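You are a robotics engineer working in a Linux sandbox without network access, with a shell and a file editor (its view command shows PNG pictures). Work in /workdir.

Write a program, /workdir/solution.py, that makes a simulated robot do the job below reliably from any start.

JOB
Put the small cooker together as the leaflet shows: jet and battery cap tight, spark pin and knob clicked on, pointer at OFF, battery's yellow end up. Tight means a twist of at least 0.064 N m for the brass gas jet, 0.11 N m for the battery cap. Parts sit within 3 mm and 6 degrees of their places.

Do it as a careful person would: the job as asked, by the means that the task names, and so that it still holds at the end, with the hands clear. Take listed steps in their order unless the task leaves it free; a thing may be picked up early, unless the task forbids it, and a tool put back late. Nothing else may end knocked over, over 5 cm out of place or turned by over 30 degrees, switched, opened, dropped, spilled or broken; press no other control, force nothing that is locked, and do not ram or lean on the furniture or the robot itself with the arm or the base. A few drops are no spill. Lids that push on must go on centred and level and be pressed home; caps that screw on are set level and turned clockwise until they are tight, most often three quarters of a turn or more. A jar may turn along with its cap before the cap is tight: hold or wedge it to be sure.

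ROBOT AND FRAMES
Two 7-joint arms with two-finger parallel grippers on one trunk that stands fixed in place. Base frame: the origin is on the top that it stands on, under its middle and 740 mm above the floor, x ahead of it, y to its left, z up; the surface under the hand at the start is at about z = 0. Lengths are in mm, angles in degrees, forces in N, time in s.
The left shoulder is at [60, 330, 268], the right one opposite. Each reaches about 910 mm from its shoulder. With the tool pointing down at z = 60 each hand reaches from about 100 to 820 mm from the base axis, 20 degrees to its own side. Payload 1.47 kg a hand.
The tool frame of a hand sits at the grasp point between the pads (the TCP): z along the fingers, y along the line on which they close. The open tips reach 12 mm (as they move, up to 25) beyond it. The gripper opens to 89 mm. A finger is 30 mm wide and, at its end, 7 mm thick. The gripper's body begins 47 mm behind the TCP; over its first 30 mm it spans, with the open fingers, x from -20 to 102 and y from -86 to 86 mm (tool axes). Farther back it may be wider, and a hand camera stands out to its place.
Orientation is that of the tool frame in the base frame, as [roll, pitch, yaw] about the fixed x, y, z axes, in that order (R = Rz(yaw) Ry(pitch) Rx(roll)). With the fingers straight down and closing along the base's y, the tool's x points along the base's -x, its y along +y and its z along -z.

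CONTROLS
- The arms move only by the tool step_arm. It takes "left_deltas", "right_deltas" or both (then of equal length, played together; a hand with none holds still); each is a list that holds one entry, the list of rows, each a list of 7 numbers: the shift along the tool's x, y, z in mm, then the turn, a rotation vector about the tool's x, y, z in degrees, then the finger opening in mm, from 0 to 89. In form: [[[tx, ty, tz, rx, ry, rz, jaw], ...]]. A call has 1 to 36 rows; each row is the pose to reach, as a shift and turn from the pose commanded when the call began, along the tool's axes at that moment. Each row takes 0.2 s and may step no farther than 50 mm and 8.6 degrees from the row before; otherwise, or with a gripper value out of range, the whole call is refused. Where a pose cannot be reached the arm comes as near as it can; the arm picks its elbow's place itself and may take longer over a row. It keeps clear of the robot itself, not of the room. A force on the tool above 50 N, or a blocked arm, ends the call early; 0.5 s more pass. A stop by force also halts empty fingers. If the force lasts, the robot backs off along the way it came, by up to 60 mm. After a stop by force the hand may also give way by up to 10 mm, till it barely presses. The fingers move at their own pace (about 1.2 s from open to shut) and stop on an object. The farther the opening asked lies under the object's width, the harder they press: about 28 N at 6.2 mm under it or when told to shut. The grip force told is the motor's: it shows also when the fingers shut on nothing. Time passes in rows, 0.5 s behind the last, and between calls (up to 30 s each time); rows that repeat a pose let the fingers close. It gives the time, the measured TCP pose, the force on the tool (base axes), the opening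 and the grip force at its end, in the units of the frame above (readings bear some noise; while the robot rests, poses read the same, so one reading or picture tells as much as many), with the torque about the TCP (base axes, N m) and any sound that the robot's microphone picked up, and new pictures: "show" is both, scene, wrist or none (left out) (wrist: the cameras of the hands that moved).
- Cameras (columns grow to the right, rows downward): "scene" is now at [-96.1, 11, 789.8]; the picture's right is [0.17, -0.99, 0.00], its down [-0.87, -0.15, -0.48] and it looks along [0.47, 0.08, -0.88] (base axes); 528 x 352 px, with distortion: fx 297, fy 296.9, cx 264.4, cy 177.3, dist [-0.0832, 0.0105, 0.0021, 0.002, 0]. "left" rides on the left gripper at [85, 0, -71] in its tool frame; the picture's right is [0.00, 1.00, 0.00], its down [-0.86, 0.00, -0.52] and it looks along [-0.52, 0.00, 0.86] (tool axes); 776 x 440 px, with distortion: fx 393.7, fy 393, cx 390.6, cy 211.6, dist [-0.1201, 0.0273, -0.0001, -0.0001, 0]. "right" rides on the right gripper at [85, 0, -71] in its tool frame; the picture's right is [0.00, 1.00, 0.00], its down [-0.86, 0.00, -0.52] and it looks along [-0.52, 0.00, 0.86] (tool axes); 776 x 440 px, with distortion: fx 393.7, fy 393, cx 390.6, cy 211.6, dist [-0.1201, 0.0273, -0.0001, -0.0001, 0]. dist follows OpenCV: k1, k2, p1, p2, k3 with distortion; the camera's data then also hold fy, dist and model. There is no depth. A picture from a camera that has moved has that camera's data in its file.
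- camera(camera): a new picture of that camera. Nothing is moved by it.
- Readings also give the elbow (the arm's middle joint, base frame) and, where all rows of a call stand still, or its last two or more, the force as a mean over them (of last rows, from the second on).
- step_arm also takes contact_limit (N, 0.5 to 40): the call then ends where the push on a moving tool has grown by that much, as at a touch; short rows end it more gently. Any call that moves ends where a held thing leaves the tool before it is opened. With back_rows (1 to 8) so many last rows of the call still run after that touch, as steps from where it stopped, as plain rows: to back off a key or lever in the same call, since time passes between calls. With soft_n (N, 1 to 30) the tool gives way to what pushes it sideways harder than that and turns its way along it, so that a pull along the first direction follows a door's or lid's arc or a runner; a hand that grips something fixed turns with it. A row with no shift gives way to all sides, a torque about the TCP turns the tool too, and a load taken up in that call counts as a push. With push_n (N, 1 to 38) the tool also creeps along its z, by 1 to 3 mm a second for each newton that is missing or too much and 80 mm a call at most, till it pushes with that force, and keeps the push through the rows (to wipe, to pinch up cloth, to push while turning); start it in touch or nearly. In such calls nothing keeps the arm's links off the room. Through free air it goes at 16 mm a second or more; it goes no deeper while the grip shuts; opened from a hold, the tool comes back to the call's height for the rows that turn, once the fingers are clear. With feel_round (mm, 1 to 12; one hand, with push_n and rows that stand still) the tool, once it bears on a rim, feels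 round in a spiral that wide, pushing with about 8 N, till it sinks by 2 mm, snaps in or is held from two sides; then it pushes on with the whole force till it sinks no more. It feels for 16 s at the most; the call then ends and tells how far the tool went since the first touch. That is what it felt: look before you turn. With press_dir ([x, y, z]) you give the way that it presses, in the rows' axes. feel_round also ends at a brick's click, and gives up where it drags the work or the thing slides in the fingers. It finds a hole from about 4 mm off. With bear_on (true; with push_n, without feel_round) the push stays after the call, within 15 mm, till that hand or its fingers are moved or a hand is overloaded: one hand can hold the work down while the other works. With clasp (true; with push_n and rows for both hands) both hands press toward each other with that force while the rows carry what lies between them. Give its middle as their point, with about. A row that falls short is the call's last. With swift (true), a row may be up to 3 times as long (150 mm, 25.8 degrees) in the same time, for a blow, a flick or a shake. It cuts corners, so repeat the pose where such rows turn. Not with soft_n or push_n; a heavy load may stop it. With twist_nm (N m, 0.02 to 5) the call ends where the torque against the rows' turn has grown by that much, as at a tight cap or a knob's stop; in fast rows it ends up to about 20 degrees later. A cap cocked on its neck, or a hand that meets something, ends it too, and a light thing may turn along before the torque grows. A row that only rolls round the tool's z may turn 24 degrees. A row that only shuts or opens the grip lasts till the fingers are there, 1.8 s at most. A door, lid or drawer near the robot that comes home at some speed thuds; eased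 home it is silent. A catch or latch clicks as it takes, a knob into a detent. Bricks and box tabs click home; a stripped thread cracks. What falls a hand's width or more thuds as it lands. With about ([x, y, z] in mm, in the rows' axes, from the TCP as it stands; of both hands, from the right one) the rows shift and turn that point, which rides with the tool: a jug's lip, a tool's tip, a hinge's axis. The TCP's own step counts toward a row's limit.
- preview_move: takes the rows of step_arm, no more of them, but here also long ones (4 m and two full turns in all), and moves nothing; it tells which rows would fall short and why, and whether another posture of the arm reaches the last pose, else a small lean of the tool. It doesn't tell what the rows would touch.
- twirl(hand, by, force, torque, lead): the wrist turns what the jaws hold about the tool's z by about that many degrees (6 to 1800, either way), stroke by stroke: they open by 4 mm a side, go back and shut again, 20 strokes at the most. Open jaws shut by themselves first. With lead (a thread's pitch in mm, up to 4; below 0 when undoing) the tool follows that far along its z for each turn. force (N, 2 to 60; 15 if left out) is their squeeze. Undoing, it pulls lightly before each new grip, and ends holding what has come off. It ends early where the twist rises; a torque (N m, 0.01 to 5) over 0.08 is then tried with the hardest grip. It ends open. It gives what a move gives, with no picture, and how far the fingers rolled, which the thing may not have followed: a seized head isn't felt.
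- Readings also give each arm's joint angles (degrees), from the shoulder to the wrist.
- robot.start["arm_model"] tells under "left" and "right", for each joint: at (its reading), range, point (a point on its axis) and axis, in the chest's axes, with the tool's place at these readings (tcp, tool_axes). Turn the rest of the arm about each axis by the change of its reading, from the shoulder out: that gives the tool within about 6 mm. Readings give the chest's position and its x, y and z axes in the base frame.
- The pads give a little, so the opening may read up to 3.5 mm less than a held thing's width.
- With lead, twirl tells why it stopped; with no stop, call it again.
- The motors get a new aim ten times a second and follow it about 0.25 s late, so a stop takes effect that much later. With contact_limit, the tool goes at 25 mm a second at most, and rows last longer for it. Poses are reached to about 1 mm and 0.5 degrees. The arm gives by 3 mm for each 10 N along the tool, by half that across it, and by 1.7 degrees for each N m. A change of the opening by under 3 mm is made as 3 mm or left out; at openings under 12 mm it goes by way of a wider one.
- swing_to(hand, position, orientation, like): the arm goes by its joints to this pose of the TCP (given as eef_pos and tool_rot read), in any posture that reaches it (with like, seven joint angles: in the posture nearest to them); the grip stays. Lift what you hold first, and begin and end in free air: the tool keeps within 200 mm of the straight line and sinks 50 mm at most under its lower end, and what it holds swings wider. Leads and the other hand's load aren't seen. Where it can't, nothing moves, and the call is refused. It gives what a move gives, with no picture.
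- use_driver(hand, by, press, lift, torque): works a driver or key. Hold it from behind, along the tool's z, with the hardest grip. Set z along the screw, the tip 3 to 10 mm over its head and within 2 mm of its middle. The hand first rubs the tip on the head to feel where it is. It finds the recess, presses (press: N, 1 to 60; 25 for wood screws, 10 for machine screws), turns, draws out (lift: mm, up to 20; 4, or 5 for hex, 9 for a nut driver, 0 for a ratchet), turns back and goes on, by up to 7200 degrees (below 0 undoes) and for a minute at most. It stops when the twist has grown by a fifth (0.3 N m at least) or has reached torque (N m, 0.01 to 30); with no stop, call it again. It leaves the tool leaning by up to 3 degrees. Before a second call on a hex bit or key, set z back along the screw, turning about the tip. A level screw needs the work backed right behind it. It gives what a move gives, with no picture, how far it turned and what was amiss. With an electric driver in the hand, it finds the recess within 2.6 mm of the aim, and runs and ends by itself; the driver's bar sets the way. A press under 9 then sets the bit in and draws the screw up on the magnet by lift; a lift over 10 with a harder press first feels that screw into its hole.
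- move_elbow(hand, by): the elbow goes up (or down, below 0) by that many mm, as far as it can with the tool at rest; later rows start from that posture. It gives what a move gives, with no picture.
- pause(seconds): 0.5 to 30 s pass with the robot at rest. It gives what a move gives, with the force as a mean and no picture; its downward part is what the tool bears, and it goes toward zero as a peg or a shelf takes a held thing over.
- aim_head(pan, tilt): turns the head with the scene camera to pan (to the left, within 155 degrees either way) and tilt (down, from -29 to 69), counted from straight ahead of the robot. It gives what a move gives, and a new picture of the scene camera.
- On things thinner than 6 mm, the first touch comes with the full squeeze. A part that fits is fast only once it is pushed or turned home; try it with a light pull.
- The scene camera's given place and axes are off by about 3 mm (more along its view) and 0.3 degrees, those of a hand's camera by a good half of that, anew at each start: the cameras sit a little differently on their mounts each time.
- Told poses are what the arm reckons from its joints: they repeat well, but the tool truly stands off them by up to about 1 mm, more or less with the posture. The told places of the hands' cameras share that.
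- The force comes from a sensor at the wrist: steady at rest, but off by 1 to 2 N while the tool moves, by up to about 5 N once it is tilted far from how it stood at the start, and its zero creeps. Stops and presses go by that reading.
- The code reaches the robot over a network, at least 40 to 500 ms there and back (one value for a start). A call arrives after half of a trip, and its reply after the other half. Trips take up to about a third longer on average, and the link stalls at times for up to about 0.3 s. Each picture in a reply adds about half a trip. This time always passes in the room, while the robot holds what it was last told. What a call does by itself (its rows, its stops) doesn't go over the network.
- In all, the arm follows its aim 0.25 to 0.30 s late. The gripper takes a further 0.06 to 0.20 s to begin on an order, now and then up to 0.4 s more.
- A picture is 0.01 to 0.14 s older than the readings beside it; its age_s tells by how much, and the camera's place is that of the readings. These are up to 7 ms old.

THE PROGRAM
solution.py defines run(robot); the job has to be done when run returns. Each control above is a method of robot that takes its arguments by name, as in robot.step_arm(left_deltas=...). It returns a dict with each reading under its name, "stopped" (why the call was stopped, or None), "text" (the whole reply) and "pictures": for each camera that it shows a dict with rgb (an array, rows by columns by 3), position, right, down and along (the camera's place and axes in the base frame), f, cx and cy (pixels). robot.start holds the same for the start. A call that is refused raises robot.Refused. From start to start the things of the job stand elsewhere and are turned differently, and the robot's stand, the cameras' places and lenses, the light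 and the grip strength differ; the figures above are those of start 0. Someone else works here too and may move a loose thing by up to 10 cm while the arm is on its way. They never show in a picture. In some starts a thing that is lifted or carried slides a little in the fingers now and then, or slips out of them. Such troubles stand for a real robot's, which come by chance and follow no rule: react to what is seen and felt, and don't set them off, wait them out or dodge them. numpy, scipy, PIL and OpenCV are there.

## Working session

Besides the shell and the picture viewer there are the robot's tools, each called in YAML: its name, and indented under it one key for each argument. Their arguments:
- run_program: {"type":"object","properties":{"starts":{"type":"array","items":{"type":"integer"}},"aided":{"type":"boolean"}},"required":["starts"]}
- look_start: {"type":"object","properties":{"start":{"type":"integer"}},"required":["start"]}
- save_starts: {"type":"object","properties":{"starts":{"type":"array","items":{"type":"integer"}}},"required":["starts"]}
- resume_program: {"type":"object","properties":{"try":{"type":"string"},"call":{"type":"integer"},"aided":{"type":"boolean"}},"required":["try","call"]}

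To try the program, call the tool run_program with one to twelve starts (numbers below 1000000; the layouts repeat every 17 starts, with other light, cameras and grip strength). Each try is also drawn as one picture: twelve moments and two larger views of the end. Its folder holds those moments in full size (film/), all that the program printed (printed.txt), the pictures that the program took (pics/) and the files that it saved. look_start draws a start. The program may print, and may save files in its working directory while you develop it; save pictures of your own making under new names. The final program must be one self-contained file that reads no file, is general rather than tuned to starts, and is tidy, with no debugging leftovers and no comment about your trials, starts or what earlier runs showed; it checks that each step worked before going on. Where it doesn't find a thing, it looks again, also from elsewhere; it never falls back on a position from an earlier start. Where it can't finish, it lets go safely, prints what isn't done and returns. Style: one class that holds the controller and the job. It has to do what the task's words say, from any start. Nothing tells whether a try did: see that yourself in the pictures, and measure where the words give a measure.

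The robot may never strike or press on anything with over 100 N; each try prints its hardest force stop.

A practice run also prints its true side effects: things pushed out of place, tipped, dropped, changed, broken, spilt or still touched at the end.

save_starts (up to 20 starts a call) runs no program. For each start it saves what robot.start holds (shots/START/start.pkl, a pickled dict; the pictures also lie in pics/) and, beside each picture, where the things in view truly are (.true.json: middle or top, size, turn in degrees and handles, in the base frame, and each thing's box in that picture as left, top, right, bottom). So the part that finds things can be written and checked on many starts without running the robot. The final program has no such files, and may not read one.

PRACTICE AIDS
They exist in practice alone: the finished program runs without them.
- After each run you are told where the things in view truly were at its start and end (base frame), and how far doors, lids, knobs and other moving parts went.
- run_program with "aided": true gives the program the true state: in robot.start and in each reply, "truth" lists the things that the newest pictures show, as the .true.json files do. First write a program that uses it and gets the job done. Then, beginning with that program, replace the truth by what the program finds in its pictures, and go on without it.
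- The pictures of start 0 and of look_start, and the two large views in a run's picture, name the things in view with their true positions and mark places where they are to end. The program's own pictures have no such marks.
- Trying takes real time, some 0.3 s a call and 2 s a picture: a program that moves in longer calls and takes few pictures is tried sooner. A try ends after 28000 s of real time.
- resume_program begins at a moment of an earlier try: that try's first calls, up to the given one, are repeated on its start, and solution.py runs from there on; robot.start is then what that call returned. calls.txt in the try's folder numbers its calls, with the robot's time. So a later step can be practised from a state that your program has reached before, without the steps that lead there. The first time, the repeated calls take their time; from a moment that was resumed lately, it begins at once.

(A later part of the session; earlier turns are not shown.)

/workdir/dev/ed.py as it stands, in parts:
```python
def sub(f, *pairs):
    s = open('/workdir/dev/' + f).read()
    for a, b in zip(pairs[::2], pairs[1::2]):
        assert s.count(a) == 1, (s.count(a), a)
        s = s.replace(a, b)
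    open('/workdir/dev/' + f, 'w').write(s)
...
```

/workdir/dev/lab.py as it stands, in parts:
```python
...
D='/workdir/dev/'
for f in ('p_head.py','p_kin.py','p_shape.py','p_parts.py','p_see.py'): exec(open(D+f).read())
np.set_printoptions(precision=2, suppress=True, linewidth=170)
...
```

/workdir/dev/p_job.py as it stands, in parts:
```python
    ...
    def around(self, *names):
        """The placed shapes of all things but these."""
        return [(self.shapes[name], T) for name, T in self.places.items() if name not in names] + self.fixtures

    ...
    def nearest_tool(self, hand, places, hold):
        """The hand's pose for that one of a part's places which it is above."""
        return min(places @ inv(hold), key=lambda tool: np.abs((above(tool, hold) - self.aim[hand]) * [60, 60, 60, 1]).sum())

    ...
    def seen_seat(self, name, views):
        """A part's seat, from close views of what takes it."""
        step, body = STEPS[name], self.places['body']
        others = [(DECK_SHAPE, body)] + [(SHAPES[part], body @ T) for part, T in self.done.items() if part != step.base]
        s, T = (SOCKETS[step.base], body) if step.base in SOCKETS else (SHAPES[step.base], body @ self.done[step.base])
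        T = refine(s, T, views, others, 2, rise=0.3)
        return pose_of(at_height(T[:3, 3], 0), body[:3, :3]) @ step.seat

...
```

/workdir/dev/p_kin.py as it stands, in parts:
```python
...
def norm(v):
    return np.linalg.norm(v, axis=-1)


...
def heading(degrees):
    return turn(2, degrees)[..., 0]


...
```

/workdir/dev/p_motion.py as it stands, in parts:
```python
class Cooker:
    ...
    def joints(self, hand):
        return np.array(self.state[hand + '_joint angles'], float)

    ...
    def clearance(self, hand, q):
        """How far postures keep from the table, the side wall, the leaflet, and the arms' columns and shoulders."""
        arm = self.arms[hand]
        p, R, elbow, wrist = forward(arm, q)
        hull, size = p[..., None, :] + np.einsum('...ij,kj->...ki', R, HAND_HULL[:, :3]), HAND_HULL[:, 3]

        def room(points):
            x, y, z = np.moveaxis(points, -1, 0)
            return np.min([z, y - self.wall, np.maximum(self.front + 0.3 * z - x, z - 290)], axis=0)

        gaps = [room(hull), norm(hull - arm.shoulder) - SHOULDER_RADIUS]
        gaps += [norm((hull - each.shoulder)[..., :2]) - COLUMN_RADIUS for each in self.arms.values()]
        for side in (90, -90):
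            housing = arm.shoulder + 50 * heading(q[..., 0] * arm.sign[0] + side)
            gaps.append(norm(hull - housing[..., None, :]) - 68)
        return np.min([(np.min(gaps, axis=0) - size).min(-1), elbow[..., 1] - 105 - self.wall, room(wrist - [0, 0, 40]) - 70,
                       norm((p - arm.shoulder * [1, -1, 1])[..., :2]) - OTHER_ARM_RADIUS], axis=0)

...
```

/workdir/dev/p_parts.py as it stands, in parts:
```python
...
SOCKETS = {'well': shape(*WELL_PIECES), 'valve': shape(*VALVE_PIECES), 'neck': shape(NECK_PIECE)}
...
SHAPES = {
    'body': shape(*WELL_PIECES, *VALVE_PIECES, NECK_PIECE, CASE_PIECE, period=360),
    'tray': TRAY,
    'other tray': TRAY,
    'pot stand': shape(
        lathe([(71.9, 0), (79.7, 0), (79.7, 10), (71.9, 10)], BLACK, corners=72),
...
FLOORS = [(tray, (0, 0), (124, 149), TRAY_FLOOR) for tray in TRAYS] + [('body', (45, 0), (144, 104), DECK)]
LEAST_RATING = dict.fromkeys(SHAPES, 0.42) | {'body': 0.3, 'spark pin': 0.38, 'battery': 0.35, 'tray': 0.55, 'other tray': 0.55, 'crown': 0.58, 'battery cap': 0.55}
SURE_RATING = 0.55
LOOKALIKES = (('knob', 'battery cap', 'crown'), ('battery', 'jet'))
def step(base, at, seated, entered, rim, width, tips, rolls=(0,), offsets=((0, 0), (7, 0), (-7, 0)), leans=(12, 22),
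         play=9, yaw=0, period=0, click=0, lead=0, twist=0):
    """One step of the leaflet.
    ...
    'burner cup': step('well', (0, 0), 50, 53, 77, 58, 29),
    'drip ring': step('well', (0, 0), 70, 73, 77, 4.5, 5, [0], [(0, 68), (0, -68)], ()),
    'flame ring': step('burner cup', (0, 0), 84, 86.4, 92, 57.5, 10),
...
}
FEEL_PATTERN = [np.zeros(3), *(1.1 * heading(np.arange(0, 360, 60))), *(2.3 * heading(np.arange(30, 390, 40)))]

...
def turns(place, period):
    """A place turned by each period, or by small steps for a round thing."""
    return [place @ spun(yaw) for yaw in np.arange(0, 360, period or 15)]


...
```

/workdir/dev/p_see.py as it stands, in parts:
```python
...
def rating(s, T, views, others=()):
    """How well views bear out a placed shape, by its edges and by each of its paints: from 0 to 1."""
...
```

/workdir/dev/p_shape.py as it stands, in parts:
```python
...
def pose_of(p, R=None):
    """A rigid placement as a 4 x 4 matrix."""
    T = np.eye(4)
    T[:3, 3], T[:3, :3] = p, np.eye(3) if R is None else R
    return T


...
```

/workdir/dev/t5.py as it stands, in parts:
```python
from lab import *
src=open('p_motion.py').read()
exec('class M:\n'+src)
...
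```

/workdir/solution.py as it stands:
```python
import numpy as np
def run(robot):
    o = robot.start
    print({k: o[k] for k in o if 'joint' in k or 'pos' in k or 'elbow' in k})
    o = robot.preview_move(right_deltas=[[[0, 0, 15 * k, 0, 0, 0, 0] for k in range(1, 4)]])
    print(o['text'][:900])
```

```bash
cd /workdir/dev; sed -n '291,$p' p_job.py; cat t38.py; cat debug.py
```

```text
            self.settle(hand, raised(tool, 50), jaw=0)
            self.move(hand, raised(tool, -3), step=3, contact_limit=3)
            if abs(self.pose(hand)[2, 3] - top[2]) < 4:
                self.move(hand, pose_of(25 * heading(yaw)) @ self.aim[hand], step=3, push_n=3)
                self.note(name, pose_of(25 * heading(yaw)) @ T)
            self.withdraw(hand)

    # ------------------------------------------------------------ putting a part in

    def in_hand(self, name, held, view):
        """A held part's pose in the tool frame as a view shows it; from then on it hides what lies behind it."""
        T = in_fingers(SHAPES[name], held, view)
        view.covers.append((SHAPES[name], T))
        return inv(view.tool) @ T

    def seen_seat(self, name, views):
        """A part's seat, from close views of what takes it."""
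        step, body = STEPS[name], self.places['body']
        others = [(DECK_SHAPE, body)] + [(SHAPES[part], body @ T) for part, T in self.done.items() if part != step.base]
        s, T = (SOCKETS[step.base], body) if step.base in SOCKETS else (SHAPES[step.base], body @ self.done[step.base])
        T = refine(s, T, views, others, 2, rise=0.3)
        return pose_of(at_height(T[:3, 3], 0), body[:3, :3]) @ step.seat

    def line_up(self, hand, name, held):
        """Carries a part over its seat; gives its pose in the tool frame and the tool's pose with the part at home."""
        step, views = STEPS[name], []
        self.make_room(hand, self.seat(name)[1, 3])
        if not self.go(hand, self.ways(hand, name, turns(self.seat(name), step.period), held, coming=self.joints(hand))):
            return held, None
        self.move(hand, rest=1)
        for stage in range(2):
            if not self.holds(hand):
                return held, None
            views.append(self.look(hand))
            held = self.in_hand(name, held, views[-1])
            if not self.follow('body', views):
                return held, None
            tool = self.nearest_tool(hand, turns(self.seen_seat(name, views), step.period), held)
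            if not self.settle(hand, raised(tool, step.rim - step.seated + (24, 4)[stage]), step=(15, 4)[stage], contact_limit=8):
                return held, None
        return held, tool

    def enter(self, hand, name, held, tool, zero):
        """Lowers a part until it has found its way, trying closely around where it meets something."""
        step = STEPS[name]
        for shift in FEEL_PATTERN:
            there = pose_of(shift) @ tool
            if norm(shift):
                self.lift(hand, 2.5, step=2.5)
                self.settle(hand, raised(there, self.pose(hand)[2, 3] - there[2, 3]))
            self.lift(hand, there[2, 3] - 3 - self.pose(hand)[2, 3], step=1.5, contact_limit=2.5 + 2 * (name == 'pot stand'))
            if self.holds(hand) and (self.pose(hand) @ held)[2, 3] > step.entered:
                self.push(hand, 4, zero)
            if not self.holds(hand):
                return False
            if (self.pose(hand) @ held)[2, 3] < step.entered:
                return True
        return False

    def click_on(self, hand, step, zero):
        """Presses a part home, until it withstands a light pull."""
        for force in (step.click, step.click + 8):
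            self.push(hand, force, zero, rows=12)
            self.lift(hand, 2.2, step=1, rest=2)
            fast = self.support(hand) < zero - 2.5
            self.lift(hand, -2.2, step=1, rest=1)
            if fast:
                return True
        return False

    def screw_on(self, hand, step, held):
        """Turns a part clockwise until the wrist feels the twist that makes it tight."""
        part = self.pose(hand) @ held
        centred = pose_of(at_height(part[:3, 3], part[2, 3] + step.holds[0][1][2, 3]), upright(bearing(-self.aim[hand][:, 0])))
        if norm(held[:2, 3]) > 1.2 or tilt_of(self.aim[hand]) < 177.5:
            self.move(hand, jaw=step.width + step.play, rest=1)
            self.settle(hand, centred, step=3, spin=3)
        for _ in range(6):
            free = self.call('twirl', hand=hand, by=360, lead=step.lead, torque=0.8 * step.twist, force=22)
            self.aim[hand], self.jaw[hand] = self.pose(hand), self.state[hand + '_width']
            if free:
                continue
            self.move(hand, rest=2)
            zero = self.twist(hand)
            self.move(hand, jaw=0, rest=2)
            for _ in range(20):
                self.move(hand, self.aim[hand] @ spun(2), rest=2)
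                if self.twist(hand) - zero > step.twist:
                    return True
            self.move(hand, jaw=step.width + step.play, rest=1)
            self.move(hand, self.aim[hand] @ spun(-40))
        return False

    def bed_down(self, hand, name, held):
        """Brings a loose part that has found its way to the middle of its place and to the bottom."""
        off = (self.seat(name) - self.pose(hand) @ held)[:3, 3]
        if norm(off[:2]) > 1 or off[2] < -1:
            self.lift(hand, 0.8)
            self.move(hand, pose_of(off - [0, 0, 2.5]) @ self.aim[hand], step=1, contact_limit=3)
        return True

    def set_down(self, hand, name, held, places):
        """Carries a part to one of some places and lowers it until it stands."""
        self.lift(hand, max(0, CARRY - (self.pose(hand) @ held)[2, 3]), step=10)
        self.make_room(hand, [place[1, 3] for place in places])
        if self.go(hand, self.ways(hand, name, places, held, coming=self.joints(hand))) and self.holds(hand):
            tool = self.nearest_tool(hand, places, held)
            self.move(hand, raised(tool, 50))
            self.move(hand, raised(tool, -8), step=3, contact_limit=3)
        elif self.holds(hand):
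            self.lift(hand, -CARRY - 10, step=5, contact_limit=4)

    def take_up(self, hand, name, held):
        """Lifts a gripped part off its place; tells whether the fingers still have it."""
        top = above(self.aim[hand], held)
        self.lift(hand, 16, step=4, contact_limit=10)
        if self.holds(hand):
            self.move(hand, top, step=20)
        return self.holds(hand)

    def leave(self, hand, name, held):
        """Notes the spot under the fingers as the one at which a part is to be looked for."""
        T = self.pose(hand) @ held
        if self.lies(name) and tilt_of(T) > 45:
            self.shapes[name], T = SHAPES[name], pose_of((T @ self.shapes[name].part)[:3, 3])
        self.note(name, pose_of(self.on_floor(name, T[None, :3, 3])[0], turn(2, bearing(T[:, 0]))))

    def put_aside(self, hand, name, held, places):
        """Brings a gripped part to where it is handier, which may stand it up."""
        if self.take_up(hand, name, held):
            self.set_down(hand, name, held, places)
        self.leave(hand, name, held)

    def put_in(self, hand, name, held, taken):
        """Brings a gripped part to its seat and makes it fast; tells whether that felt right."""
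        step, zero = STEPS[name], self.support(hand)
        entered = (step.click or step.lead) and norm((taken - self.seat(name))[:3, 3]) < step.entered - step.seated
        if not entered:
            self.take_up(hand, name, held)
        for _ in range(3):
            if not self.holds(hand) or 'body' not in self.places:
                break
            if not entered:
                held, tool = self.line_up(hand, name, held)
                zero = self.support(hand)
                entered = tool is not None and self.enter(hand, name, held, tool, zero)
            if entered and (not step.click or self.click_on(hand, step, zero)):
                self.note(name, self.pose(hand) @ held)
                return bool(step.click) or (self.screw_on(hand, step, held) if step.lead else self.bed_down(hand, name, held))
            entered = False
            self.lift(hand, max(0, CARRY - (self.pose(hand) @ held)[2, 3]), step=10)
        if self.holds(hand):
            self.set_down(hand, name, held, turns(taken, SHAPES[name].period))
        self.leave(hand, name, held)
        return False

    def at_home(self, name, view):
        """A part's pose in the body's frame if a view shows it within the limits of its place, else None."""
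        s, seat, others = SHAPES[name], self.seat(name), self.around(name)
        rate, T = max(((rating(s, T, [view], others), T) for T in (
            refine(s, seat @ spun(yaw), [view], others, 2, 0.7) for yaw in (s.yaws if name == 'jet' else [0]))), key=lambda f: f[0])
        leaning = refine(s, T, [view], others, 3, rise=3, tilt=6)
        askew = tilt_of(leaning) > 4 and rating(s, leaning, [view], others) > rate + 0.1
        off = inv(seat) @ T
        turned = name in ('knob', 'pot stand') and abs(bearing(off[:, 0])) > 4.5
        if askew or turned or rate < LEAST_RATING[name] - 0.17 or norm(off[:2, 3]) > 2.7 or abs(off[2, 3]) > 2.3:
            return None
        return STEPS[name].seat @ pose_of(at_height(off[:3, 3], 0), off[:3, :3])

    def count_in(self, name, T):
        """From now on a part belongs to the body."""
        body, piece = self.shapes['body'], placed_piece(SHAPES[name], T)
        del self.places[name]
        self.done[name], self.shapes['body'] = T, shape(piece, placed_piece(body, np.eye(4)), period=360)
        if name != 'drip ring':
            self.shapes['body'].core = body.core

    def assemble(self, name):
        """One step of the leaflet, tried until the part is felt to be fast and seen to be in its place."""
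        margin, self.barred, until = 0.8, [], self.state['t'] + STEP_TIME
        for _ in range(12):
            if self.state['t'] > until:
                break
            self.seek('body')
            self.seek(name)
            plan, aside = self.next_move(name, margin)
            if plan is None:
                if margin < 0.8:
                    self.shove(name)
                margin, self.barred = 0.3, []
                del self.places[name]
                continue
            hand, hold, ways = plan
            opening = self.width(name, hold) + STEPS[name].play
            self.make_room(hand, [self.places[name][1, 3], self.seat(name)[1, 3]])
            self.handled.add(name)
            held = self.grip(hand, name, hold, margin) if self.go(hand, ways) else None
            if held is None:
                margin += 1.5 * bool(self.state['stopped'])
                self.withdraw(hand, opening)
                continue
            taken = self.places.pop(name)
            if aside is not None:
                self.put_aside(hand, name, held, aside)
                self.withdraw(hand, opening)
                continue
            fast = self.put_in(hand, name, held, taken)
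            self.withdraw(hand, opening)
            self.move(hand, jaw=OPEN, rest=1)
            view = self.look(hand)
            T = self.at_home(name, view) if fast else None
            if T is not None:
                self.count_in(name, T)
                return
            self.follow(name, [view])
        raise RuntimeError('the %s would not go into its place' % name)

    def work(self):
        try:
            self.survey()
            for name in STEPS:
                self.assemble(name)
        except (RuntimeError, self.robot.Refused) as trouble:
            print('Stopped: %s. Not done: %s.' % (trouble, ', '.join(name for name in STEPS if name not in self.done)))
        for hand in HANDS:
            self.withdraw(hand)
            self.move(hand, jaw=OPEN)
            self.park(hand)


def run(robot):
    Cooker(robot).work()
from lab import *
from multiprocessing import Pool
K=('knob','battery cap','crown')
def one(run):
    M=metas(run); out={}
    mount={m['hand']:m['mount'] for m in M.values()}
    sv=[got(run,n,mount[M[n]['hand']]) for n in sorted(M)[:8]]
    for true in K:
        ns=[n for n in sorted(M) if M[n]['cur']==true][:3]
        T=M[ns[0]]['places'].get(true)
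        if T is None: continue
        vs=[got(run,n) for n in ns]
        for tag,views in (('sv',sv),('c1',vs[:1]),('c3',vs)):
            for h in K:
                r=search(SHAPES[h],views,T[:3,3]+NEARBY,1.5,(),1); out[true,tag,h]=r[0][0] if r else 0
    return out
if __name__=='__main__':
    R=Pool(2).map(one,sorted(os.path.basename(r) for r in glob.glob(R0+'038_*')+glob.glob(R0+'034_*')))
    for true in K:
        for tag in ('sv','c1','c3'):
            A=np.array([[r[true,tag,h] for h in K] for r in R if (true,tag,true) in r]); i=K.index(true)
            print(true.ljust(12),tag,'true low',np.sort(A[:,i])[:3],'max',A.max(0),'least lead over',(A[:,i:i+1]-A).min(0))


# ======== development wrapper (not part of the final program)
import pickle, time, os, traceback
np.set_printoptions(precision=1, suppress=True, linewidth=200)
TRUE_NAMES = {'body': 'small cooker body', 'jet': 'brass gas jet', 'flame ring': 'brass flame ring', 'crown': 'burner crown', 'collar': 'knob collar', 'knob': 'flame knob', 'battery': 'ignition battery', 'pot stand': 'round pot stand'}
LOG = open('log.txt', 'w')
def log(*a): print(*a, file=LOG, flush=True)
def six(T): return np.r_[T[:3, 3], Rotation.from_matrix(T[:3, :3]).as_rotvec(degrees=True)]
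class Proxy:
    def __init__(s, robot, n): s.r, s.n, s.Refused, s.start, s.truth, s.fresh = robot, n, robot.Refused, robot.start, {}, set()
    def __getattr__(s, k):
        def f(**kw):
            try: o = getattr(s.r, k)(**kw)
            except s.r.Refused as e: s.n += 1; log('   refused', s.n, k, str(e)[:90]); raise
            s.n += 1
            if s.n > 1300: raise SystemError('call cap')
            if k == 'camera': s.truth = {t['name']: t for t in o.get('truth') or []}; return o
            h = kw.get('hand') or ('left' if 'left_deltas' in kw else 'right')
            opts = {a: b for a, b in kw.items() if a not in ('left_deltas', 'right_deltas', 'hand', 'position', 'orientation', 'like')}
            s.elbow = min(getattr(s, '__dict__').get('elbow', 0), o['right_elbow'][1]); s.fold = max(s.__dict__.get('fold', 0), o[h + '_joint angles'][3])
            R = Rotation.from_euler('xyz', o[h + '_tool_rot'], degrees=True).as_matrix()
            log('   #%d t%.0f %s %s' % (s.n, o['t'], h[0], k[:5]), np.array(o[h + '_eef_pos']), 'yaw%.0f tilt%.0f' % (bearing(-R[:, 0]), np.degrees(np.arccos(min(1, -R[2, 2])))), 'F', np.array(o[h + '_force']), 'Tz%.2f w%.1f' % (o[h + '_ft_torque'][2], o[h + '_width']),
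                opts or '', 'STOP ' + o['stopped'][-70:] if o['stopped'] else '', 'HEARD %s' % o['heard'] if o.get('heard') else '', 'rolled %s' % o['fingers rolled'] if 'fingers rolled' in o else '', np.round(o[h + '_joint angles']).astype(int) if k == 'swing_to' or o[h + '_joint angles'][3] > 172 else '', 'ELBOW %.0f' % o[h + '_elbow'][1] if o[h + '_elbow'][1] < -425 else '')
            return o
        return f
class Debug(Cooker):
    meta = []; cur = ''; toppled = set()
    def true(s, name):
        t = s.robot.truth.get(TRUE_NAMES.get(name, name))
        if t:
            R = turn(2, t['yaw'] + 90 * (name == 'knob')); p = at_height(t['centre'], t['foot_top_z'][0])
            return pose_of(p + (R @ [-57.5, 0, 0] if name == 'body' else 0), R), t['tilt']
    def err(s, name, T):
        t = s.true(name)
        if not t: return ''
        if t[1] > 50: u = s.robot.truth[TRUE_NAMES.get(name, name)]; return 'LYING %s yaw %s tilt %s' % (u['centre'], u['yaw'], u['tilt'])
        c = carry(T, [0, 0, SHAPES[name].height / 2 * (name != 'body')])
        return 'err %s yaw%.1f truetilt %s' % (np.r_[(c - t[0][:3, 3])[:2], T[2, 3] - t[0][2, 3]], wrap(bearing(T[:, 0]) - bearing(t[0][:, 0]), SHAPES[name].period or 1e-9), t[1])
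    def look(s, hand):
        v = super().look(hand); v.n = s.robot.n
        s.meta.append(dict(n=v.n, hand=hand, tool=v.tool, mount=s.mounts[hand], width=s.state[hand + '_width'], cur=s.cur, truth=s.robot.truth, places=dict(s.places), done=dict(s.done)))
        pickle.dump(s.meta, open('meta.pkl', 'wb')); log('   #%d look' % v.n); return v
    def believable(s, name, rate, T, views):
        ok = super().believable(name, rate, T, views)
        log('  see', name, '%.2f' % rate, ok, T[:3, 3], 'yaw%.1f tilt%.1f' % (bearing(T[:, 0]), tilt_of(T)), s.err(name, T), [v.n for v in views]); return ok
    def look_at(s, spot):
        log('  look_at', spot, {k: [round(h[0], 2) for h in v] for k, v in s.hints.items() if k not in s.places and k not in s.done}); return super().look_at(spot)
    def in_hand(s, name, held, view):
        new = super().in_hand(name, held, view); t = s.true(name); view.held = held
        s.meta[-1]['held'] = held
        log('  held', name, new[:3, 3], 'was', held[:3, 3], 'lean', six(new @ inv(held))[3:], s.err(name, view.tool @ new))
        if t:
            d = (t[0][:3, 3] + [0, 0, SHAPES[name].height / 2] - carry(view.tool @ held, [0, 0, SHAPES[name].height / 2])) @ view.tool[:3, :3]
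            if norm(d) > 3 + 2 * (name == 'drip ring') or abs(t[1] - tilt_of(view.tool @ held)) > 2.5: log('  SLID', name, d, t[1]); print('slid', name, d, t[1])
        return new
    def seen_seat(s, name, views):
        T = super().seen_seat(name, views); t = s.true('body')
        log('  seat', name, T[:3, 3], 'body-based', s.seat(name)[:3, 3], 'true', (t[0] @ STEPS[name].seat)[:3, 3] if t else ''); return T
    def plan(s, name, holds, goals, margin):
        t = time.time(); p = super().plan(name, holds, goals, margin)
        log('  plan', name, 'lies' * s.lies(name), 'm', margin, 'to', goals[0][:3, 3], *([None] if p is None else (p[0], p[1][:3, 3], 'lean %.0f' % (180 - tilt_of(p[1])), 'cost %.0f' % min(c for c, _ in p[2]))), '%.1fs' % (time.time() - t)); return p
    def take_up(s, hand, name, held):
        if name in TOPPLE and name not in s.toppled:
            s.toppled = s.toppled | {name}; log('  TOPPLE', name)
            s.lift(hand, 16, step=4); s.lift(hand, 14 + 15 * np.random.rand(), step=10); tool = s.aim[hand]
            s.move(hand, tool @ pose_of([0, 0, 0], turn(1, TOPPLE[name])), spin=8); s.move(hand, jaw=STEPS[name].width + 18, rest=3); s.move(hand, raised(s.aim[hand], 30)); s.move(hand, raised(tool, 30), rest=2)
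            return False
        return super().take_up(hand, name, held)
    def travel(s, hand, goal):
        ok = super().travel(hand, goal)
        if not ok or np.abs(s.joints(hand) - goal).max() > 20: log('  TRAVEL', ok, hand, np.round(goal), np.round(s.joints(hand)))
        return ok
    def calibrate(s, hand):
        m = s.mounts[hand]; super().calibrate(hand); log('  calibrated', hand, np.round(six(inv(m) @ s.mounts[hand]), 2).tolist(), s.err('body', s.places['body']))
    def at_home(s, name, view):
        T = super().at_home(name, view); P = s.seat(name) if T is None else s.places['body'] @ T
        log('  home', name, T is not None, '%.2f' % rating(SHAPES[name], P, [view], s.around()), six(inv(s.seat(name)) @ P), s.err(name, P)); return T
    def enter(s, hand, name, held, tool, zero):
        n = s.robot.n; ok = super().enter(hand, name, held, tool, zero); log('  enter', name, ok, 'foot %.1f' % (s.pose(hand) @ held)[2, 3], 'calls', s.robot.n - n); s.extra += (s.robot.n - n) * (s.robot.n - n > 4); return ok
    def grip(s, hand, name, hold, margin):
        s.tries += 1; held = super().grip(hand, name, hold, margin); log('  grip', name, held is not None)
        if held is not None: s.meta[-1]['ref'] = held
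        return held
    def survey(s):
        if not s.resumed: super().survey(); log('  table', s.wall, s.left_end, s.front)
    def assemble(s, name):
        if name in s.done: return
        if name == STOP_AT: raise RuntimeError('dev stop')
        s.cur = name; s.tries = s.extra = 0; t = time.time()
        pickle.dump((s.robot.n, {k: v for k, v in vars(s).items() if k not in ('robot', 'resumed')}), open('state_%s.pkl' % name.replace(' ', ''), 'wb'))
        log('STEP', name, 'call', s.robot.n, 'real %.0f' % (time.time() - T0))
        if TOPPLE and name not in TOPPLE: return
        try: super().assemble(name)
        except RuntimeError as e:
            if not TOPPLE: raise
            print('FAILED', e); log('  FAILED', e); s.places.pop(name, None); s.done[name] = STEPS[name].seat
        if s.tries > 1 or s.extra: print(name, 'tries', s.tries, 'felt', s.extra)
T0 = time.time()
TOPPLE = eval(os.environ.get('X', 'TOPPLE_SET'))
def run(robot):
    if RESUME:
        n, saved = pickle.load(open(RESUME, 'rb')); c = Debug.__new__(Debug); vars(c).update(saved); c.robot = Proxy(robot, n); c.resumed = True
    else:
        c = Debug(Proxy(robot, 0)); c.resumed = False
    try: c.work()
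    except Exception: log(traceback.format_exc()); print(traceback.format_exc()[-600:])
    print('done', len(c.done), 'calls', c.robot.n, 'elbow gap %.0f fold %.0f' % (c.robot.elbow - c.wall, c.robot.fold), 'real %.0f' % (time.time() - T0))
```

```bash
cd /workdir/dev; cat p_kin.py p_shape.py; cat ed.py; sed -i 's/        T=M\[ns\[0\]\]/        if not ns: continue\n        T=M[ns[0]]/' t38.py; timeout 550 python3 t38.py
```

```text
# ---------------------------------------------------------------- geometry

def turn(axis, degrees):
    """Rotation matrices about axis 0, 1 or 2, for one angle or an array of them."""
    a = np.radians(np.asarray(degrees, float))
    i, j = (axis + 1) % 3, (axis + 2) % 3
    m = np.zeros(a.shape + (3, 3))
    m[..., axis, axis] = 1
    m[..., i, i] = m[..., j, j] = np.cos(a)
    m[..., j, i], m[..., i, j] = np.sin(a), -np.sin(a)
    return m


def upright(yaw):
    """Tool pointing down, its camera looking towards the compass direction yaw."""
    return turn(2, yaw) @ np.diag([-1.0, 1.0, -1.0])


def norm(v):
    return np.linalg.norm(v, axis=-1)


def unit(v):
    return v / norm(v)[..., None]


def wrap(degrees, period=360):
    return (degrees + period / 2) % period - period / 2


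def bearing(v):
    return np.degrees(np.arctan2(v[..., 1], v[..., 0]))


def heading(degrees):
    return turn(2, degrees)[..., 0]


def at_height(p, z):
    return np.array([p[0], p[1], z], float)


def tip_reach(width):
    """How far the finger tips stand beyond the TCP at an opening."""
    return np.sqrt(55.0 ** 2 - (width / 2 - 9) ** 2) - 30


# ---------------------------------------------------------------- arm kinematics

def arm_model(start, hand):
    """Link vectors of an arm with all joints at zero, where its axes run z, y, z, y, z, y, z."""
    m = start['arm_model'][hand]
    origin, chest = np.array(start['chest position']), np.array(start['chest axes']).T
    R, t, points, axes = chest, origin, [], []
    for point, axis, angle in zip(np.array(m['point']), unit(np.array(m['axis'])), m['at']):
        points.append(R @ point + t)
        axes.append(R @ axis)
        back = Rotation.from_rotvec(-axis * angle, degrees=True).as_matrix()
        t, R = t + R @ (point - back @ point), R @ back
    flat = np.array([1, 0, 1])
    return SimpleNamespace(
        sign=np.sign(np.sum(axes, axis=1)), limits=np.array(m['range']), shoulder=points[0],
        upper=(points[3] - points[0]) * flat, fore=(points[4] - points[3]) * flat,
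        hand=(R @ m['tcp'] + t - points[4]) * flat, tool=R @ np.array(m['tool_axes']).T)


def forward(arm, q):
    """TCP, tool axes, elbow and wrist for one posture or an array of them."""
    q = np.moveaxis(q * arm.sign, -1, 0)
    R3 = turn(2, q[0]) @ turn(1, q[1]) @ turn(2, q[2])
    R4 = R3 @ turn(1, q[3])
    R6 = R4 @ turn(2, q[4]) @ turn(1, q[5])
    elbow = arm.shoulder + R3 @ arm.upper
    wrist = elbow + R4 @ arm.fore
    return wrist + R6 @ arm.hand, R6 @ turn(2, q[6]) @ arm.tool, elbow, wrist


def postures(arm, tool):
    """The postures within the joint limits that reach a pose, sampled over the last joint."""
    q7 = np.arange(-171.0, 172, 3)
    R6 = tool[:3, :3] @ arm.tool.T @ turn(2, -q7)
    span = tool[:3, 3] - R6 @ arm.hand - arm.shoulder
    u, a, b = unit(span), norm(arm.upper), norm(arm.fore)
    found = []
    with np.errstate(invalid='ignore', divide='ignore'):
        q4 = np.degrees(np.arccos((norm(span) ** 2 - a * a - b * b) / (2 * a * b)))
        q4 += bearing(arm.upper[::-2]) - bearing(arm.fore[::-2])
        lean = bearing((arm.upper + turn(1, q4) @ arm.fore)[:, ::-2])
        along = np.sum(u * R6[:, :, 1], axis=1)
        across = R6[:, :, 1] - along[:, None] * u
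        c = (-along / np.tan(np.radians(q4 - lean)) / norm(across))[:, None]
        for elbow_side in (1, -1):
            v = c * unit(across) + elbow_side * np.sqrt(1 - c * c) * np.cross(u, unit(across))
            R3 = np.stack([v, np.cross(u, v), u], -1) @ turn(1, -lean)
            M = (R3 @ turn(1, q4)).transpose(0, 2, 1) @ R6
            q5, q6 = np.arctan2(-M[:, 0, 1], M[:, 1, 1]), np.arctan2(-M[:, 2, 0], M[:, 2, 2])
            for s in (1, -1):
                q1, q3 = np.arctan2(s * R3[:, 1, 2], s * R3[:, 0, 2]), np.arctan2(s * R3[:, 2, 1], -s * R3[:, 2, 0])
                q = np.degrees([q1, s * np.arccos(R3[:, 2, 2]), q3, np.radians(q4), q5, q6, np.radians(q7)])
                found.append(q.T * arm.sign)
        q = np.vstack(found)
        return q[np.all((q > arm.limits[:, 0] + 3) & (q < arm.limits[:, 1] - 3), axis=1)]



def change(a, b):
    """Cost of going from one posture to others; changing over the wrist tips what the hand holds."""
    return 0.3 * np.abs(b - a).max(-1) + 120 * (np.round(a[..., 4] / 180) != np.round(b[..., 4] / 180))

# ---------------------------------------------------------------- shapes

def pose_of(p, R=None):
    """A rigid placement as a 4 x 4 matrix."""
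    T = np.eye(4)
    T[:3, 3], T[:3, :3] = p, np.eye(3) if R is None else R
    return T


def spun(yaw):
    return pose_of([0, 0, 0], turn(2, yaw))


def raised(T, by):
    return pose_of([0, 0, by]) @ T


def tilt_of(T):
    return np.degrees(np.arccos(np.clip(T[2, 2], -1, 1)))


def carry(T, points):
    return points @ T[:3, :3].T + T[:3, 3]


def loft(hoops, paint, spacing=3.0, trust=1.0):
    """A closed surface through rings of points, with sample points along its edges and the trust that they earn."""
    a = np.asarray(hoops, float)
    b, d = np.roll(a, -1, 1), np.roll(a, -1, 0)
    c = np.roll(b, -1, 0)
    normal = np.cross(c - a, d - b)
    normal *= np.sign(np.sum(normal * (a - a.mean((0, 1)))))
    area = norm(normal) / 2
    normal /= 2 * area[..., None] + 1e-9
    start, run = np.stack([a, a]).reshape(-1, 3), np.stack([b - a, d - a]).reshape(-1, 3)
    sides = np.stack([np.stack([normal, np.roll(normal, 1, axis)], -2) for axis in (0, 1)]).reshape(-1, 2, 3)
    count = np.ceil(norm(run) / spacing - 1e-6).astype(int) * np.all(norm(sides) > 0.5, axis=1)
    edge = np.repeat(np.arange(len(count)), count)
    share = (np.arange(len(edge)) - np.repeat(count.cumsum() - count, count) + 0.5) / count[edge]
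    faces = area > 1e-3
    return dict(quads=np.stack([a, b, c, d], -2)[faces], normals=normal[faces], areas=area[faces],
                paints=np.full(faces.sum(), paint), points=start[edge] + run[edge] * share[:, None],
                tangents=unit(run[edge]), sides=sides[edge], lengths=norm(run[edge]) / count[edge],
                trust=np.full(len(edge), trust))


def rings(profile, at=(0, 0), corners=48, spread=(0, 0)):
    """Rings from (radius, height) pairs; spread draws their quarters apart into rounded rectangles."""
    r, z = np.array(profile, float).T[..., None, None]
    way = heading((np.arange(corners) + 0.5) * 360 / corners)
    return np.sign(way) * [*spread, 0] + [*at, 0] + r * way / np.cos(np.pi / corners) + z * [0, 0, 1]


def lathe(profile, paint=GREY, **placing):
    return loft(rings(profile, **placing), paint)


def plate(outline, thickness, paint, yaw=0, hub=None):
    """An upright plate from (x, z) pairs, all of which can be seen from its hub."""
    x, z = np.array(outline, float).T
    face = np.stack([x, 0 * x, z], -1)
    middle = 0 * face + (face.mean(0) if hub is None else [hub[0], 0, hub[1]])
    half = np.array([0, thickness / 2, 0])
    return loft(np.array([middle - half, face - half, face + half, middle + half]) @ turn(2, yaw).T, paint)


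def shape(*pieces, period=0):
    """One shape from pieces. Unless it is round, period is the turn after which it looks the same."""
    s = SimpleNamespace(**{key: np.concatenate([piece[key] for piece in pieces]) for key in pieces[0]})
    s.crease = np.sum(s.sides[:, 0] * s.sides[:, 1], axis=1) < 0.88
    s.middle = (s.points.min(0) + s.points.max(0)) / 2
    s.radius, s.height = norm(s.points - s.middle).max(), s.points[:, 2].max()
    s.period, s.step = period, np.clip(s.radius / 22, 2.5, 9)
    s.yaws = np.arange(0, period or 1, 75 * s.step / s.radius)
    s.core = shape(pieces[0]) if period and len(pieces) > 1 else s
    return s


def placed_piece(s, T):
    """A placed shape as a piece of another."""
    piece = {key: getattr(s, key) for key in ('areas', 'paints', 'lengths', 'trust')}
    piece |= {key: getattr(s, key) @ T[:3, :3].T for key in ('normals', 'tangents', 'sides')}
    return piece | {key: carry(T, getattr(s, key)) for key in ('quads', 'points')}
def sub(f, *pairs):
    s = open('/workdir/dev/' + f).read()
    for a, b in zip(pairs[::2], pairs[1::2]):
        assert s.count(a) == 1, (s.count(a), a)
        s = s.replace(a, b)
    open('/workdir/dev/' + f, 'w').write(s)
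def between(f, a, b, new):
    s = open('/workdir/dev/' + f).read()
    i = s.index(a); j = s.index(b, i) if b else len(s)
    open('/workdir/dev/' + f, 'w').write(s[:i] + new + s[j:])
knob         sv true low [0.41 0.49 0.52] max [0.73 0.47 0.75] least lead over [ 0.    0.05 -0.08]
knob         c1 true low [0.64 0.67 0.67] max [0.82 0.5  0.86] least lead over [ 0.    0.2  -0.11]
knob         c3 true low [0.64 0.64 0.65] max [0.76 0.36 0.63] least lead over [0.   0.32 0.03]
battery cap  sv true low [0.56 0.63 0.71] max [0.25 0.85 0.48] least lead over [0.39 0.   0.2 ]
battery cap  c1 true low [0.61 0.73 0.73] max [0.31 0.85 0.58] least lead over [0.29 0.   0.15]
battery cap  c3 true low [0.57 0.63 0.64] max [0.26 0.77 0.32] least lead over [0.38 0.   0.34]
crown        sv true low [0.67 0.68 0.72] max [0.32 0.51 0.88] least lead over [0.4  0.24 0.  ]
crown        c1 true low [0.58 0.61 0.62] max [0.39 0.52 0.87] least lead over [0.27 0.17 0.  ]
crown        c3 true low [0.55 0.6  0.61] max [0.27 0.34 0.8 ] least lead over [0.36 0.25 0.  ]
```

```bash
cd /workdir/dev; mkdir -p bak38; cp p_*.py debug.py bak38/; cat > /tmp/e.py <<'EOF'
import sys; sys.path.insert(0,'/workdir/dev')
from ed import *
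sub('p_parts.py', "'crown': 0.58, 'battery cap': 0.55}\nSURE_RATING = 0.55", "'crown': 0.54, 'battery cap': 0.51}\nSURE_RATING = 0.6",
 "[(0, 68), (0, -68)]", "[(0, 67.5), (0, -67.5)]")
sub('debug.py', "rating(SHAPES[name], P, [view], s.around())", "rating(SHAPES[name], P, [view], s.around(name))")
EOF
python3 /tmp/e.py; cat t26.py; cat t24.py; python3 t26.py 038 2>&1 | tail -40
```

```text
from lab import *
import re
num=lambda s:np.array(s.split(),float)
rows={}
for run in sys.argv[1:]:
  for d in sorted(glob.glob(R0+run+'_start*')):
    yaw=0; held=None
    for l in open(d+'/log.txt'):
        m=re.match(r'\s+#\d+ t\d+ .*yaw(-?\d+) tilt',l)
        if m: yaw=float(m[1])
        m=re.match(r'  held (.*?) \[(.*?)\] was \[(.*?)\] lean \[(.*?)\] err \[(.*?)\]',l)
        if m: h=num(m[2]); e=num(m[5])@upright(yaw); sg=np.array([1,np.sign(h[1]) if abs(h[1])>30 else 1,1]); held=e*sg
        m=re.match(r'  seat (.*?) \[(.*?)\] body-based \[(.*?)\] true \[(.*?)\]',l)
        if m and held is not None: last=np.r_[held,((num(m[2])-num(m[4]))@upright(yaw)*sg)[:2]]
        m=re.match(r'  enter (.*?) (True|False) foot (\S+)',l)
        if m: rows.setdefault(m[1],[]).append(np.r_[last,last[:2]-last[3:5],float(m[3])-STEPS[m[1]].seated])
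        m=re.match(r'  home (.*?) (True|False) (\S+)',l)
        if m: rows.setdefault(m[1]+' home',[]).append([float(m[3])])
np.set_printoptions(precision=2,suppress=True,linewidth=200)
for k,v in rows.items():
    if 'home' in k: print('%-18s'%k,np.sort(np.ravel(v))[[0,1,2,len(v)//2]])
    else: print('%-12s'%k,len(v),np.mean(v,0),np.std(v,0))
from lab import *
import re
for name in sys.argv[2:]:
  for d in sorted(glob.glob(R0+sys.argv[1]+'_start*')):
    t=open(d+'/log.txt').read()
    if 'STEP %s call'%name not in t: continue
    t=t.split('STEP %s call'%name)[1].split('STEP')[0]
    if 'HEARD' not in t: continue
    t=t[:t.index('\n',t.index('HEARD'))]; 
    L=t.split('\n'); num=lambda s:np.array(s.split(),float)
    i=max(k for k,l in enumerate(L) if l.startswith('  held')); held=num(re.search(r'\[(.*?)\]',L[i])[1]); was=num(re.findall(r'\[(.*?)\]',L[i])[1])
    seat=[l for l in L[i:] if l.startswith('  seat')][0]; seat=num(re.search(r'\[(.*?)\]',seat)[1])
    mv=[(num(re.search(r'\[(.*?)\]',l)[1]),float(re.search(r'yaw(-?\d+)',l)[1]),num(re.findall(r'\[(.*?)\]',l)[1])) for l in L[i:] if 'step_' in l]
    first=[m for m,l in zip(mv,[l for l in L[i:] if 'step_' in l]) if "2.5}" in l][0]; last=mv[-1]; R=upright(last[1])
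    print(name,d[-2:],'held',held,'aim miss',((first[0]+R@held-seat)@R)[:2].round(1),'foot %.1f'%(first[0][2]-held[2]),'F',(first[2]@R).round(1),'end',((last[0]+R@held-seat)@R).round(1),'F',(last[2]@R).round(0),len(mv))
jet          12 [-0.58  0.17  0.21 -0.25 -0.04 -0.33  0.21  2.97] [0.43 0.43 0.31 0.58 0.55 0.66 0.46 0.73]
jet home           [0.45 0.48 0.51 0.52]
spark pin    12 [-0.59  0.08  0.13  0.08 -0.09 -0.67  0.17  1.58] [0.47 0.3  0.32 0.65 0.61 0.6  0.56 1.35]
spark pin home     [0.52 0.53 0.53 0.61]
burner cup   12 [-0.25  0.08 -0.21  0.11 -0.01 -0.35  0.09  0.29] [0.48 0.38 0.24 0.7  0.42 0.87 0.43 0.44]
burner cup home    [0.16 0.5  0.68 0.79]
drip ring    12 [-0.48  0.57 -0.68 -0.01 -0.19 -0.47  0.76  0.27] [0.35 0.35 0.48 0.64 0.4  0.42 0.35 0.33]
drip ring home     [0.38 0.57 0.64 0.73]
flame ring   12 [-0.26  0.12 -0.02 -0.44 -0.11  0.18  0.24  0.26] [0.51 0.58 0.31 0.88 0.61 0.73 0.59 0.28]
flame ring home    [0.36 0.56 0.57 0.76]
crown        12 [-0.13  0.05 -0.3  -0.24  0.08  0.11 -0.04  0.3 ] [0.3  0.46 0.44 0.87 0.68 0.85 0.52 0.16]
crown home         [0.3  0.46 0.51 0.67]
collar       12 [-0.15  0.02 -0.06  0.11 -0.04 -0.26  0.06  0.27] [0.38 0.36 0.41 0.64 0.52 0.54 0.39 0.7 ]
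collar home        [0.85 0.86 0.88 0.9 ]
knob         12 [-0.51  0.07  0.24  0.41  0.16 -0.92 -0.09  1.69] [0.58 0.38 0.44 0.69 0.34 0.73 0.57 1.52]
knob home          [0.53 0.53 0.54 0.66]
battery      12 [-0.36  0.06  0.22  0.14  0.01 -0.51  0.05 -0.18] [0.42 0.34 0.37 0.73 0.58 0.6  0.56 0.26]
battery home       [0.69 0.71 0.72 0.78]
battery cap  12 [-0.92  0.09 -0.18  0.09  0.26 -1.01 -0.17  4.99] [0.54 0.52 0.41 0.61 0.61 0.73 0.64 0.76]
battery cap home   [0.66 0.69 0.73 0.79]
pot stand    12 [-0.16 -0.02 -0.39 -0.64  0.25  0.48 -0.26  0.1 ] [0.47 0.64 0.36 0.86 0.79 0.98 0.63 0.26]
pot stand home     [0.31 0.51 0.55 0.75]
```

```bash
cd /workdir/dev; cat > /tmp/e.py <<'EOF'
import sys; sys.path.insert(0,'/workdir/dev')
from ed import *
sub('p_parts.py', "FEEL_PATTERN = ", "# Seen at a slant over a socket, a held part seems a little farther from the camera than it is.\nSLANT_ERROR = pose_of([0.55, 0, 0])\nFEEL_PATTERN = ")
sub('p_job.py', """            tool = self.nearest_tool(hand, turns(self.seen_seat(name, views), step.period), held)
""", """            aimed = SLANT_ERROR @ held if step.base in SOCKETS else held
            tool = self.nearest_tool(hand, turns(self.seen_seat(name, views), step.period), aimed)
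""")
sub('p_motion.py', """        for side in (90, -90):
            housing = arm.shoulder + 50 * heading(q[..., 0] * arm.sign[0] + side)
            gaps.append(norm(hull - housing[..., None, :]) - 68)
""", """        for owner, each in self.arms.items():
            swing = (q if owner == hand else self.joints(owner))[..., 0] * each.sign[0]
            gaps += [norm(hull - (each.shoulder + 50 * heading(swing + side))[..., None, :]) - 68 for side in (90, -90)]
""")
EOF
python3 /tmp/e.py; ./mk; cat lab.py | head -60; grep -n "would meet" -B6 -A6 $(ls -d /workdir/runs/038_start109)/log.txt | cut -c1-220 | head -50
```

```text
import pickle, glob, sys, os, time
D='/workdir/dev/'
for f in ('p_head.py','p_kin.py','p_shape.py','p_parts.py','p_see.py'): exec(open(D+f).read())
np.set_printoptions(precision=2, suppress=True, linewidth=170)
R0='/workdir/runs/'
NOM=pose_of([85,0,-71],np.array([[0,1,0],[-0.856,0,-0.517],[-0.517,0,0.856]]).T); NOM[:3,:3]=Rotation.from_matrix(NOM[:3,:3]).as_matrix()
MOUNTS=pickle.load(open(D+'mounts.pkl','rb')) if os.path.exists(D+'mounts.pkl') else {}
NAMES={'body':'small cooker body','jet':'brass gas jet','flame ring':'brass flame ring','crown':'burner crown','collar':'knob collar','knob':'flame knob','battery':'ignition battery','pot stand':'round pot stand'}
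def load(n, hand=None, cal=True):
    n=n if n.startswith('/') else R0+n
    d=pickle.load(open(n+'.pkl','rb')); p,R=d['pose']; start=int(n.split('_start')[1].split('/')[0])
    if hand is None:
        b=os.path.basename(n)
        if start==0: hand='right' if (np.array(d['pic']['position'])-p-R@[85,0,-71])[2]<0 else 'left'
        else: hand='left' if any(k in b for k in ('left','sv_0','sv_3','burner','flamering','stand')) else 'right'
    v=make_view(d['pic'],hand,pose_of(p,R),MOUNTS.get((start,hand),NOM) if cal else NOM,d.get('width') or 89)
    v.name=os.path.basename(n); v.truth={t['name']:t for t in d.get('truth') or []}; v.pic=d['pic']; v.rgb=(v.tone/16)**2-25
    return v
def truth(views,name):
    for v in views[::-1]:
        t=v.truth.get(NAMES.get(name,name))
        if t:
            R=turn(2,t['yaw']+90*(name=='knob')); p=at_height(t['centre'],t['foot_top_z'][0])
            return pose_of(p+(R@[-57.5,0,0] if name=='body' else 0),R)
def crop(v, things, size=420, pad=12, draw=True, others=None, whole=False):
    s,T=things[0]; px=project(v,carry(T,s.points))[0]; px=np.clip(px,0,CANVAS)
    c=(px.min(0)+px.max(0))/2; half=(px.max(0)-px.min(0)).max()/2+pad; k=size/(2*half)
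    M=np.array([[k,0,size/2-k*c[0]],[0,k,size/2-k*c[1]]]); sz=(size,size)
    if whole: M=np.eye(3)[:2]*size/900; sz=(size,size*510//900)
    im=cv2.warpAffine(v.rgb[:,:,::-1],M,sz,flags=cv2.INTER_CUBIC); im=(np.clip(im/255,0,1)**0.75*255).astype(np.uint8).copy()
    if draw:
        for s,T in things:
            px=project(v,outline(v,s,T,[t for t in things if t[0] is not s]+(v.covers if others is None else others),2000)[0])[0]
            for q in px@M[:,:2].T+M[:,2]:
                if np.abs(q).max()<5000: cv2.circle(im,tuple(int(x) for x in np.round(q*8)),7,(255,0,255),-1,cv2.LINE_AA,3)
    cv2.putText(im,v.name,(4,14),0,0.5,(0,0,255),1)
    return im
def sheet(ims,cols,out='/tmp/a.png'):
    ims=list(ims)
    while len(ims)%cols: ims.append(ims[0]*0)
    cv2.imwrite(out,np.vstack([np.hstack(ims[i:i+cols]) for i in range(0,len(ims),cols)]))
def six(T): return np.r_[T[:3,3],Rotation.from_matrix(T[:3,:3]).as_rotvec(degrees=True)]
inv=np.linalg.inv
from scipy.spatial import cKDTree
def dimfit(build,P,groups,loose,mount=(1e-3,1e-3),reaches=(3,2,1.5,1.5,1.5),sd=2,others=lambda g:(),hold=0):
    """groups: list of dict(views,T)"""
    P=dict(P); P0=dict(P); keys=list(P); nk=len(keys); NS=lambda P:build(SimpleNamespace(**P))
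    for g in groups: g.setdefault('T0',g['T']); g.setdefault('cams',[v.camera.copy() for v in g['views']]); g['x']=np.zeros(12+3*len(g['views']))
    sd0=sd
    for it,reach in enumerate(reaches):
        sd=1e-4 if it<hold else sd0
        s=NS(P); ds=[]
        for k in keys:
            s2=NS({**P,k:P[k]+1e-3})
            if len(s2.points)!=len(s.points): s2=NS({**P,k:P[k]-1e-3}); sg=-1
            else: sg=1
            ds.append(sg*(s2.points-s.points)*1e3 if len(s2.points)==len(s.points) else np.clip(sg*(s2.points[cKDTree(s2.points).query(s.points)[1]]-s.points)*1e3,-1,1))
        ds=np.array(ds); tree=cKDTree(s.points); blocks=[]
        for g in groups:
            x=g['x']; T=g['T']=pose_of(g['T0'][:3,3])@nudge(x[:6])@pose_of(np.zeros(3),g['T0'][:3,:3]); R=[];O=[];W=[]
```

```bash
cd /workdir/dev; cat t25.py; timeout 560 python3 t25.py 038 2>&1 | tail -40
```

```text
import sys,pickle,glob,time,os
src=open('/workdir/solution.py').read().split('# ======== development')[0]; exec(src)
np.set_printoptions(precision=0,suppress=True)
from multiprocessing import Pool
def cooker(pk):
    n,sv=pickle.load(open(pk,'rb')); c=Cooker.__new__(Cooker); vars(c).update(sv); c.barred=[]; c.shapes=dict(SHAPES); c.done={}; c.handled=set(); return c
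def one(d):
    c=cooker(d+'/state_jet.pkl'); t=d[-2:]
    for name,st in STEPS.items():
        p=c.plan(name,st.holds,turns(c.seat(name),st.period),0.8)
        if p is None: t+=' %s:NONE'%name
        else:
            cost=min(k for k,_ in p[2]); lean=180-tilt_of(p[1])
            t+=' '+(p[0][0] if cost<450 and lean<1 else '[%s %s %d L%d]'%(name,p[0][0],cost,round(lean)))
        c.count_in(name,st.seat)
    return t
if __name__=='__main__':
    for t in Pool(2).map(one,sorted(glob.glob('/workdir/runs/%s_start*'%sys.argv[1]))): print(t)
02 [jet r 467 L0] r l r [flame ring l 474 L0] [crown l 518 L0] collar:NONE r r [battery cap r 502 L22] l
04 r r [burner cup l 476 L0] r [flame ring l 452 L0] [crown l 520 L0] l r r [battery cap r 320 L12] l
05 r r [burner cup l 619 L22] r [flame ring l 624 L0] l [collar r 370 L12] r r r l
06 r r [burner cup l 634 L22] r l [crown l 527 L0] r r r [battery cap r 306 L12] l
07 r [spark pin r 488 L0] l r l [crown l 530 L12] r r r [battery cap r 405 L12] l
08 r r [burner cup l 534 L0] l l l [collar l 364 L12] l r r l
09 r r [burner cup l 405 L12] r [flame ring l 451 L12] [crown l 527 L12] r r r [battery cap r 343 L12] l
11 l [spark pin r 553 L0] l l [flame ring l 470 L0] l l l r l l
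14 [jet r 422 L12] r [burner cup l 620 L22] r [flame ring l 511 L0] [crown l 727 L0] l [knob r 503 L0] r [battery cap r 513 L22] l
15 r r [burner cup l 663 L22] r [flame ring l 723 L0] r [collar r 418 L12] r r r l
17 r r [burner cup l 642 L22] r l [crown l 522 L12] r [knob r 456 L0] r r l
18 r r [burner cup l 406 L12] r [flame ring l 484 L0] r collar:NONE [knob r 880 L0] r [battery cap r 290 L12] l
```

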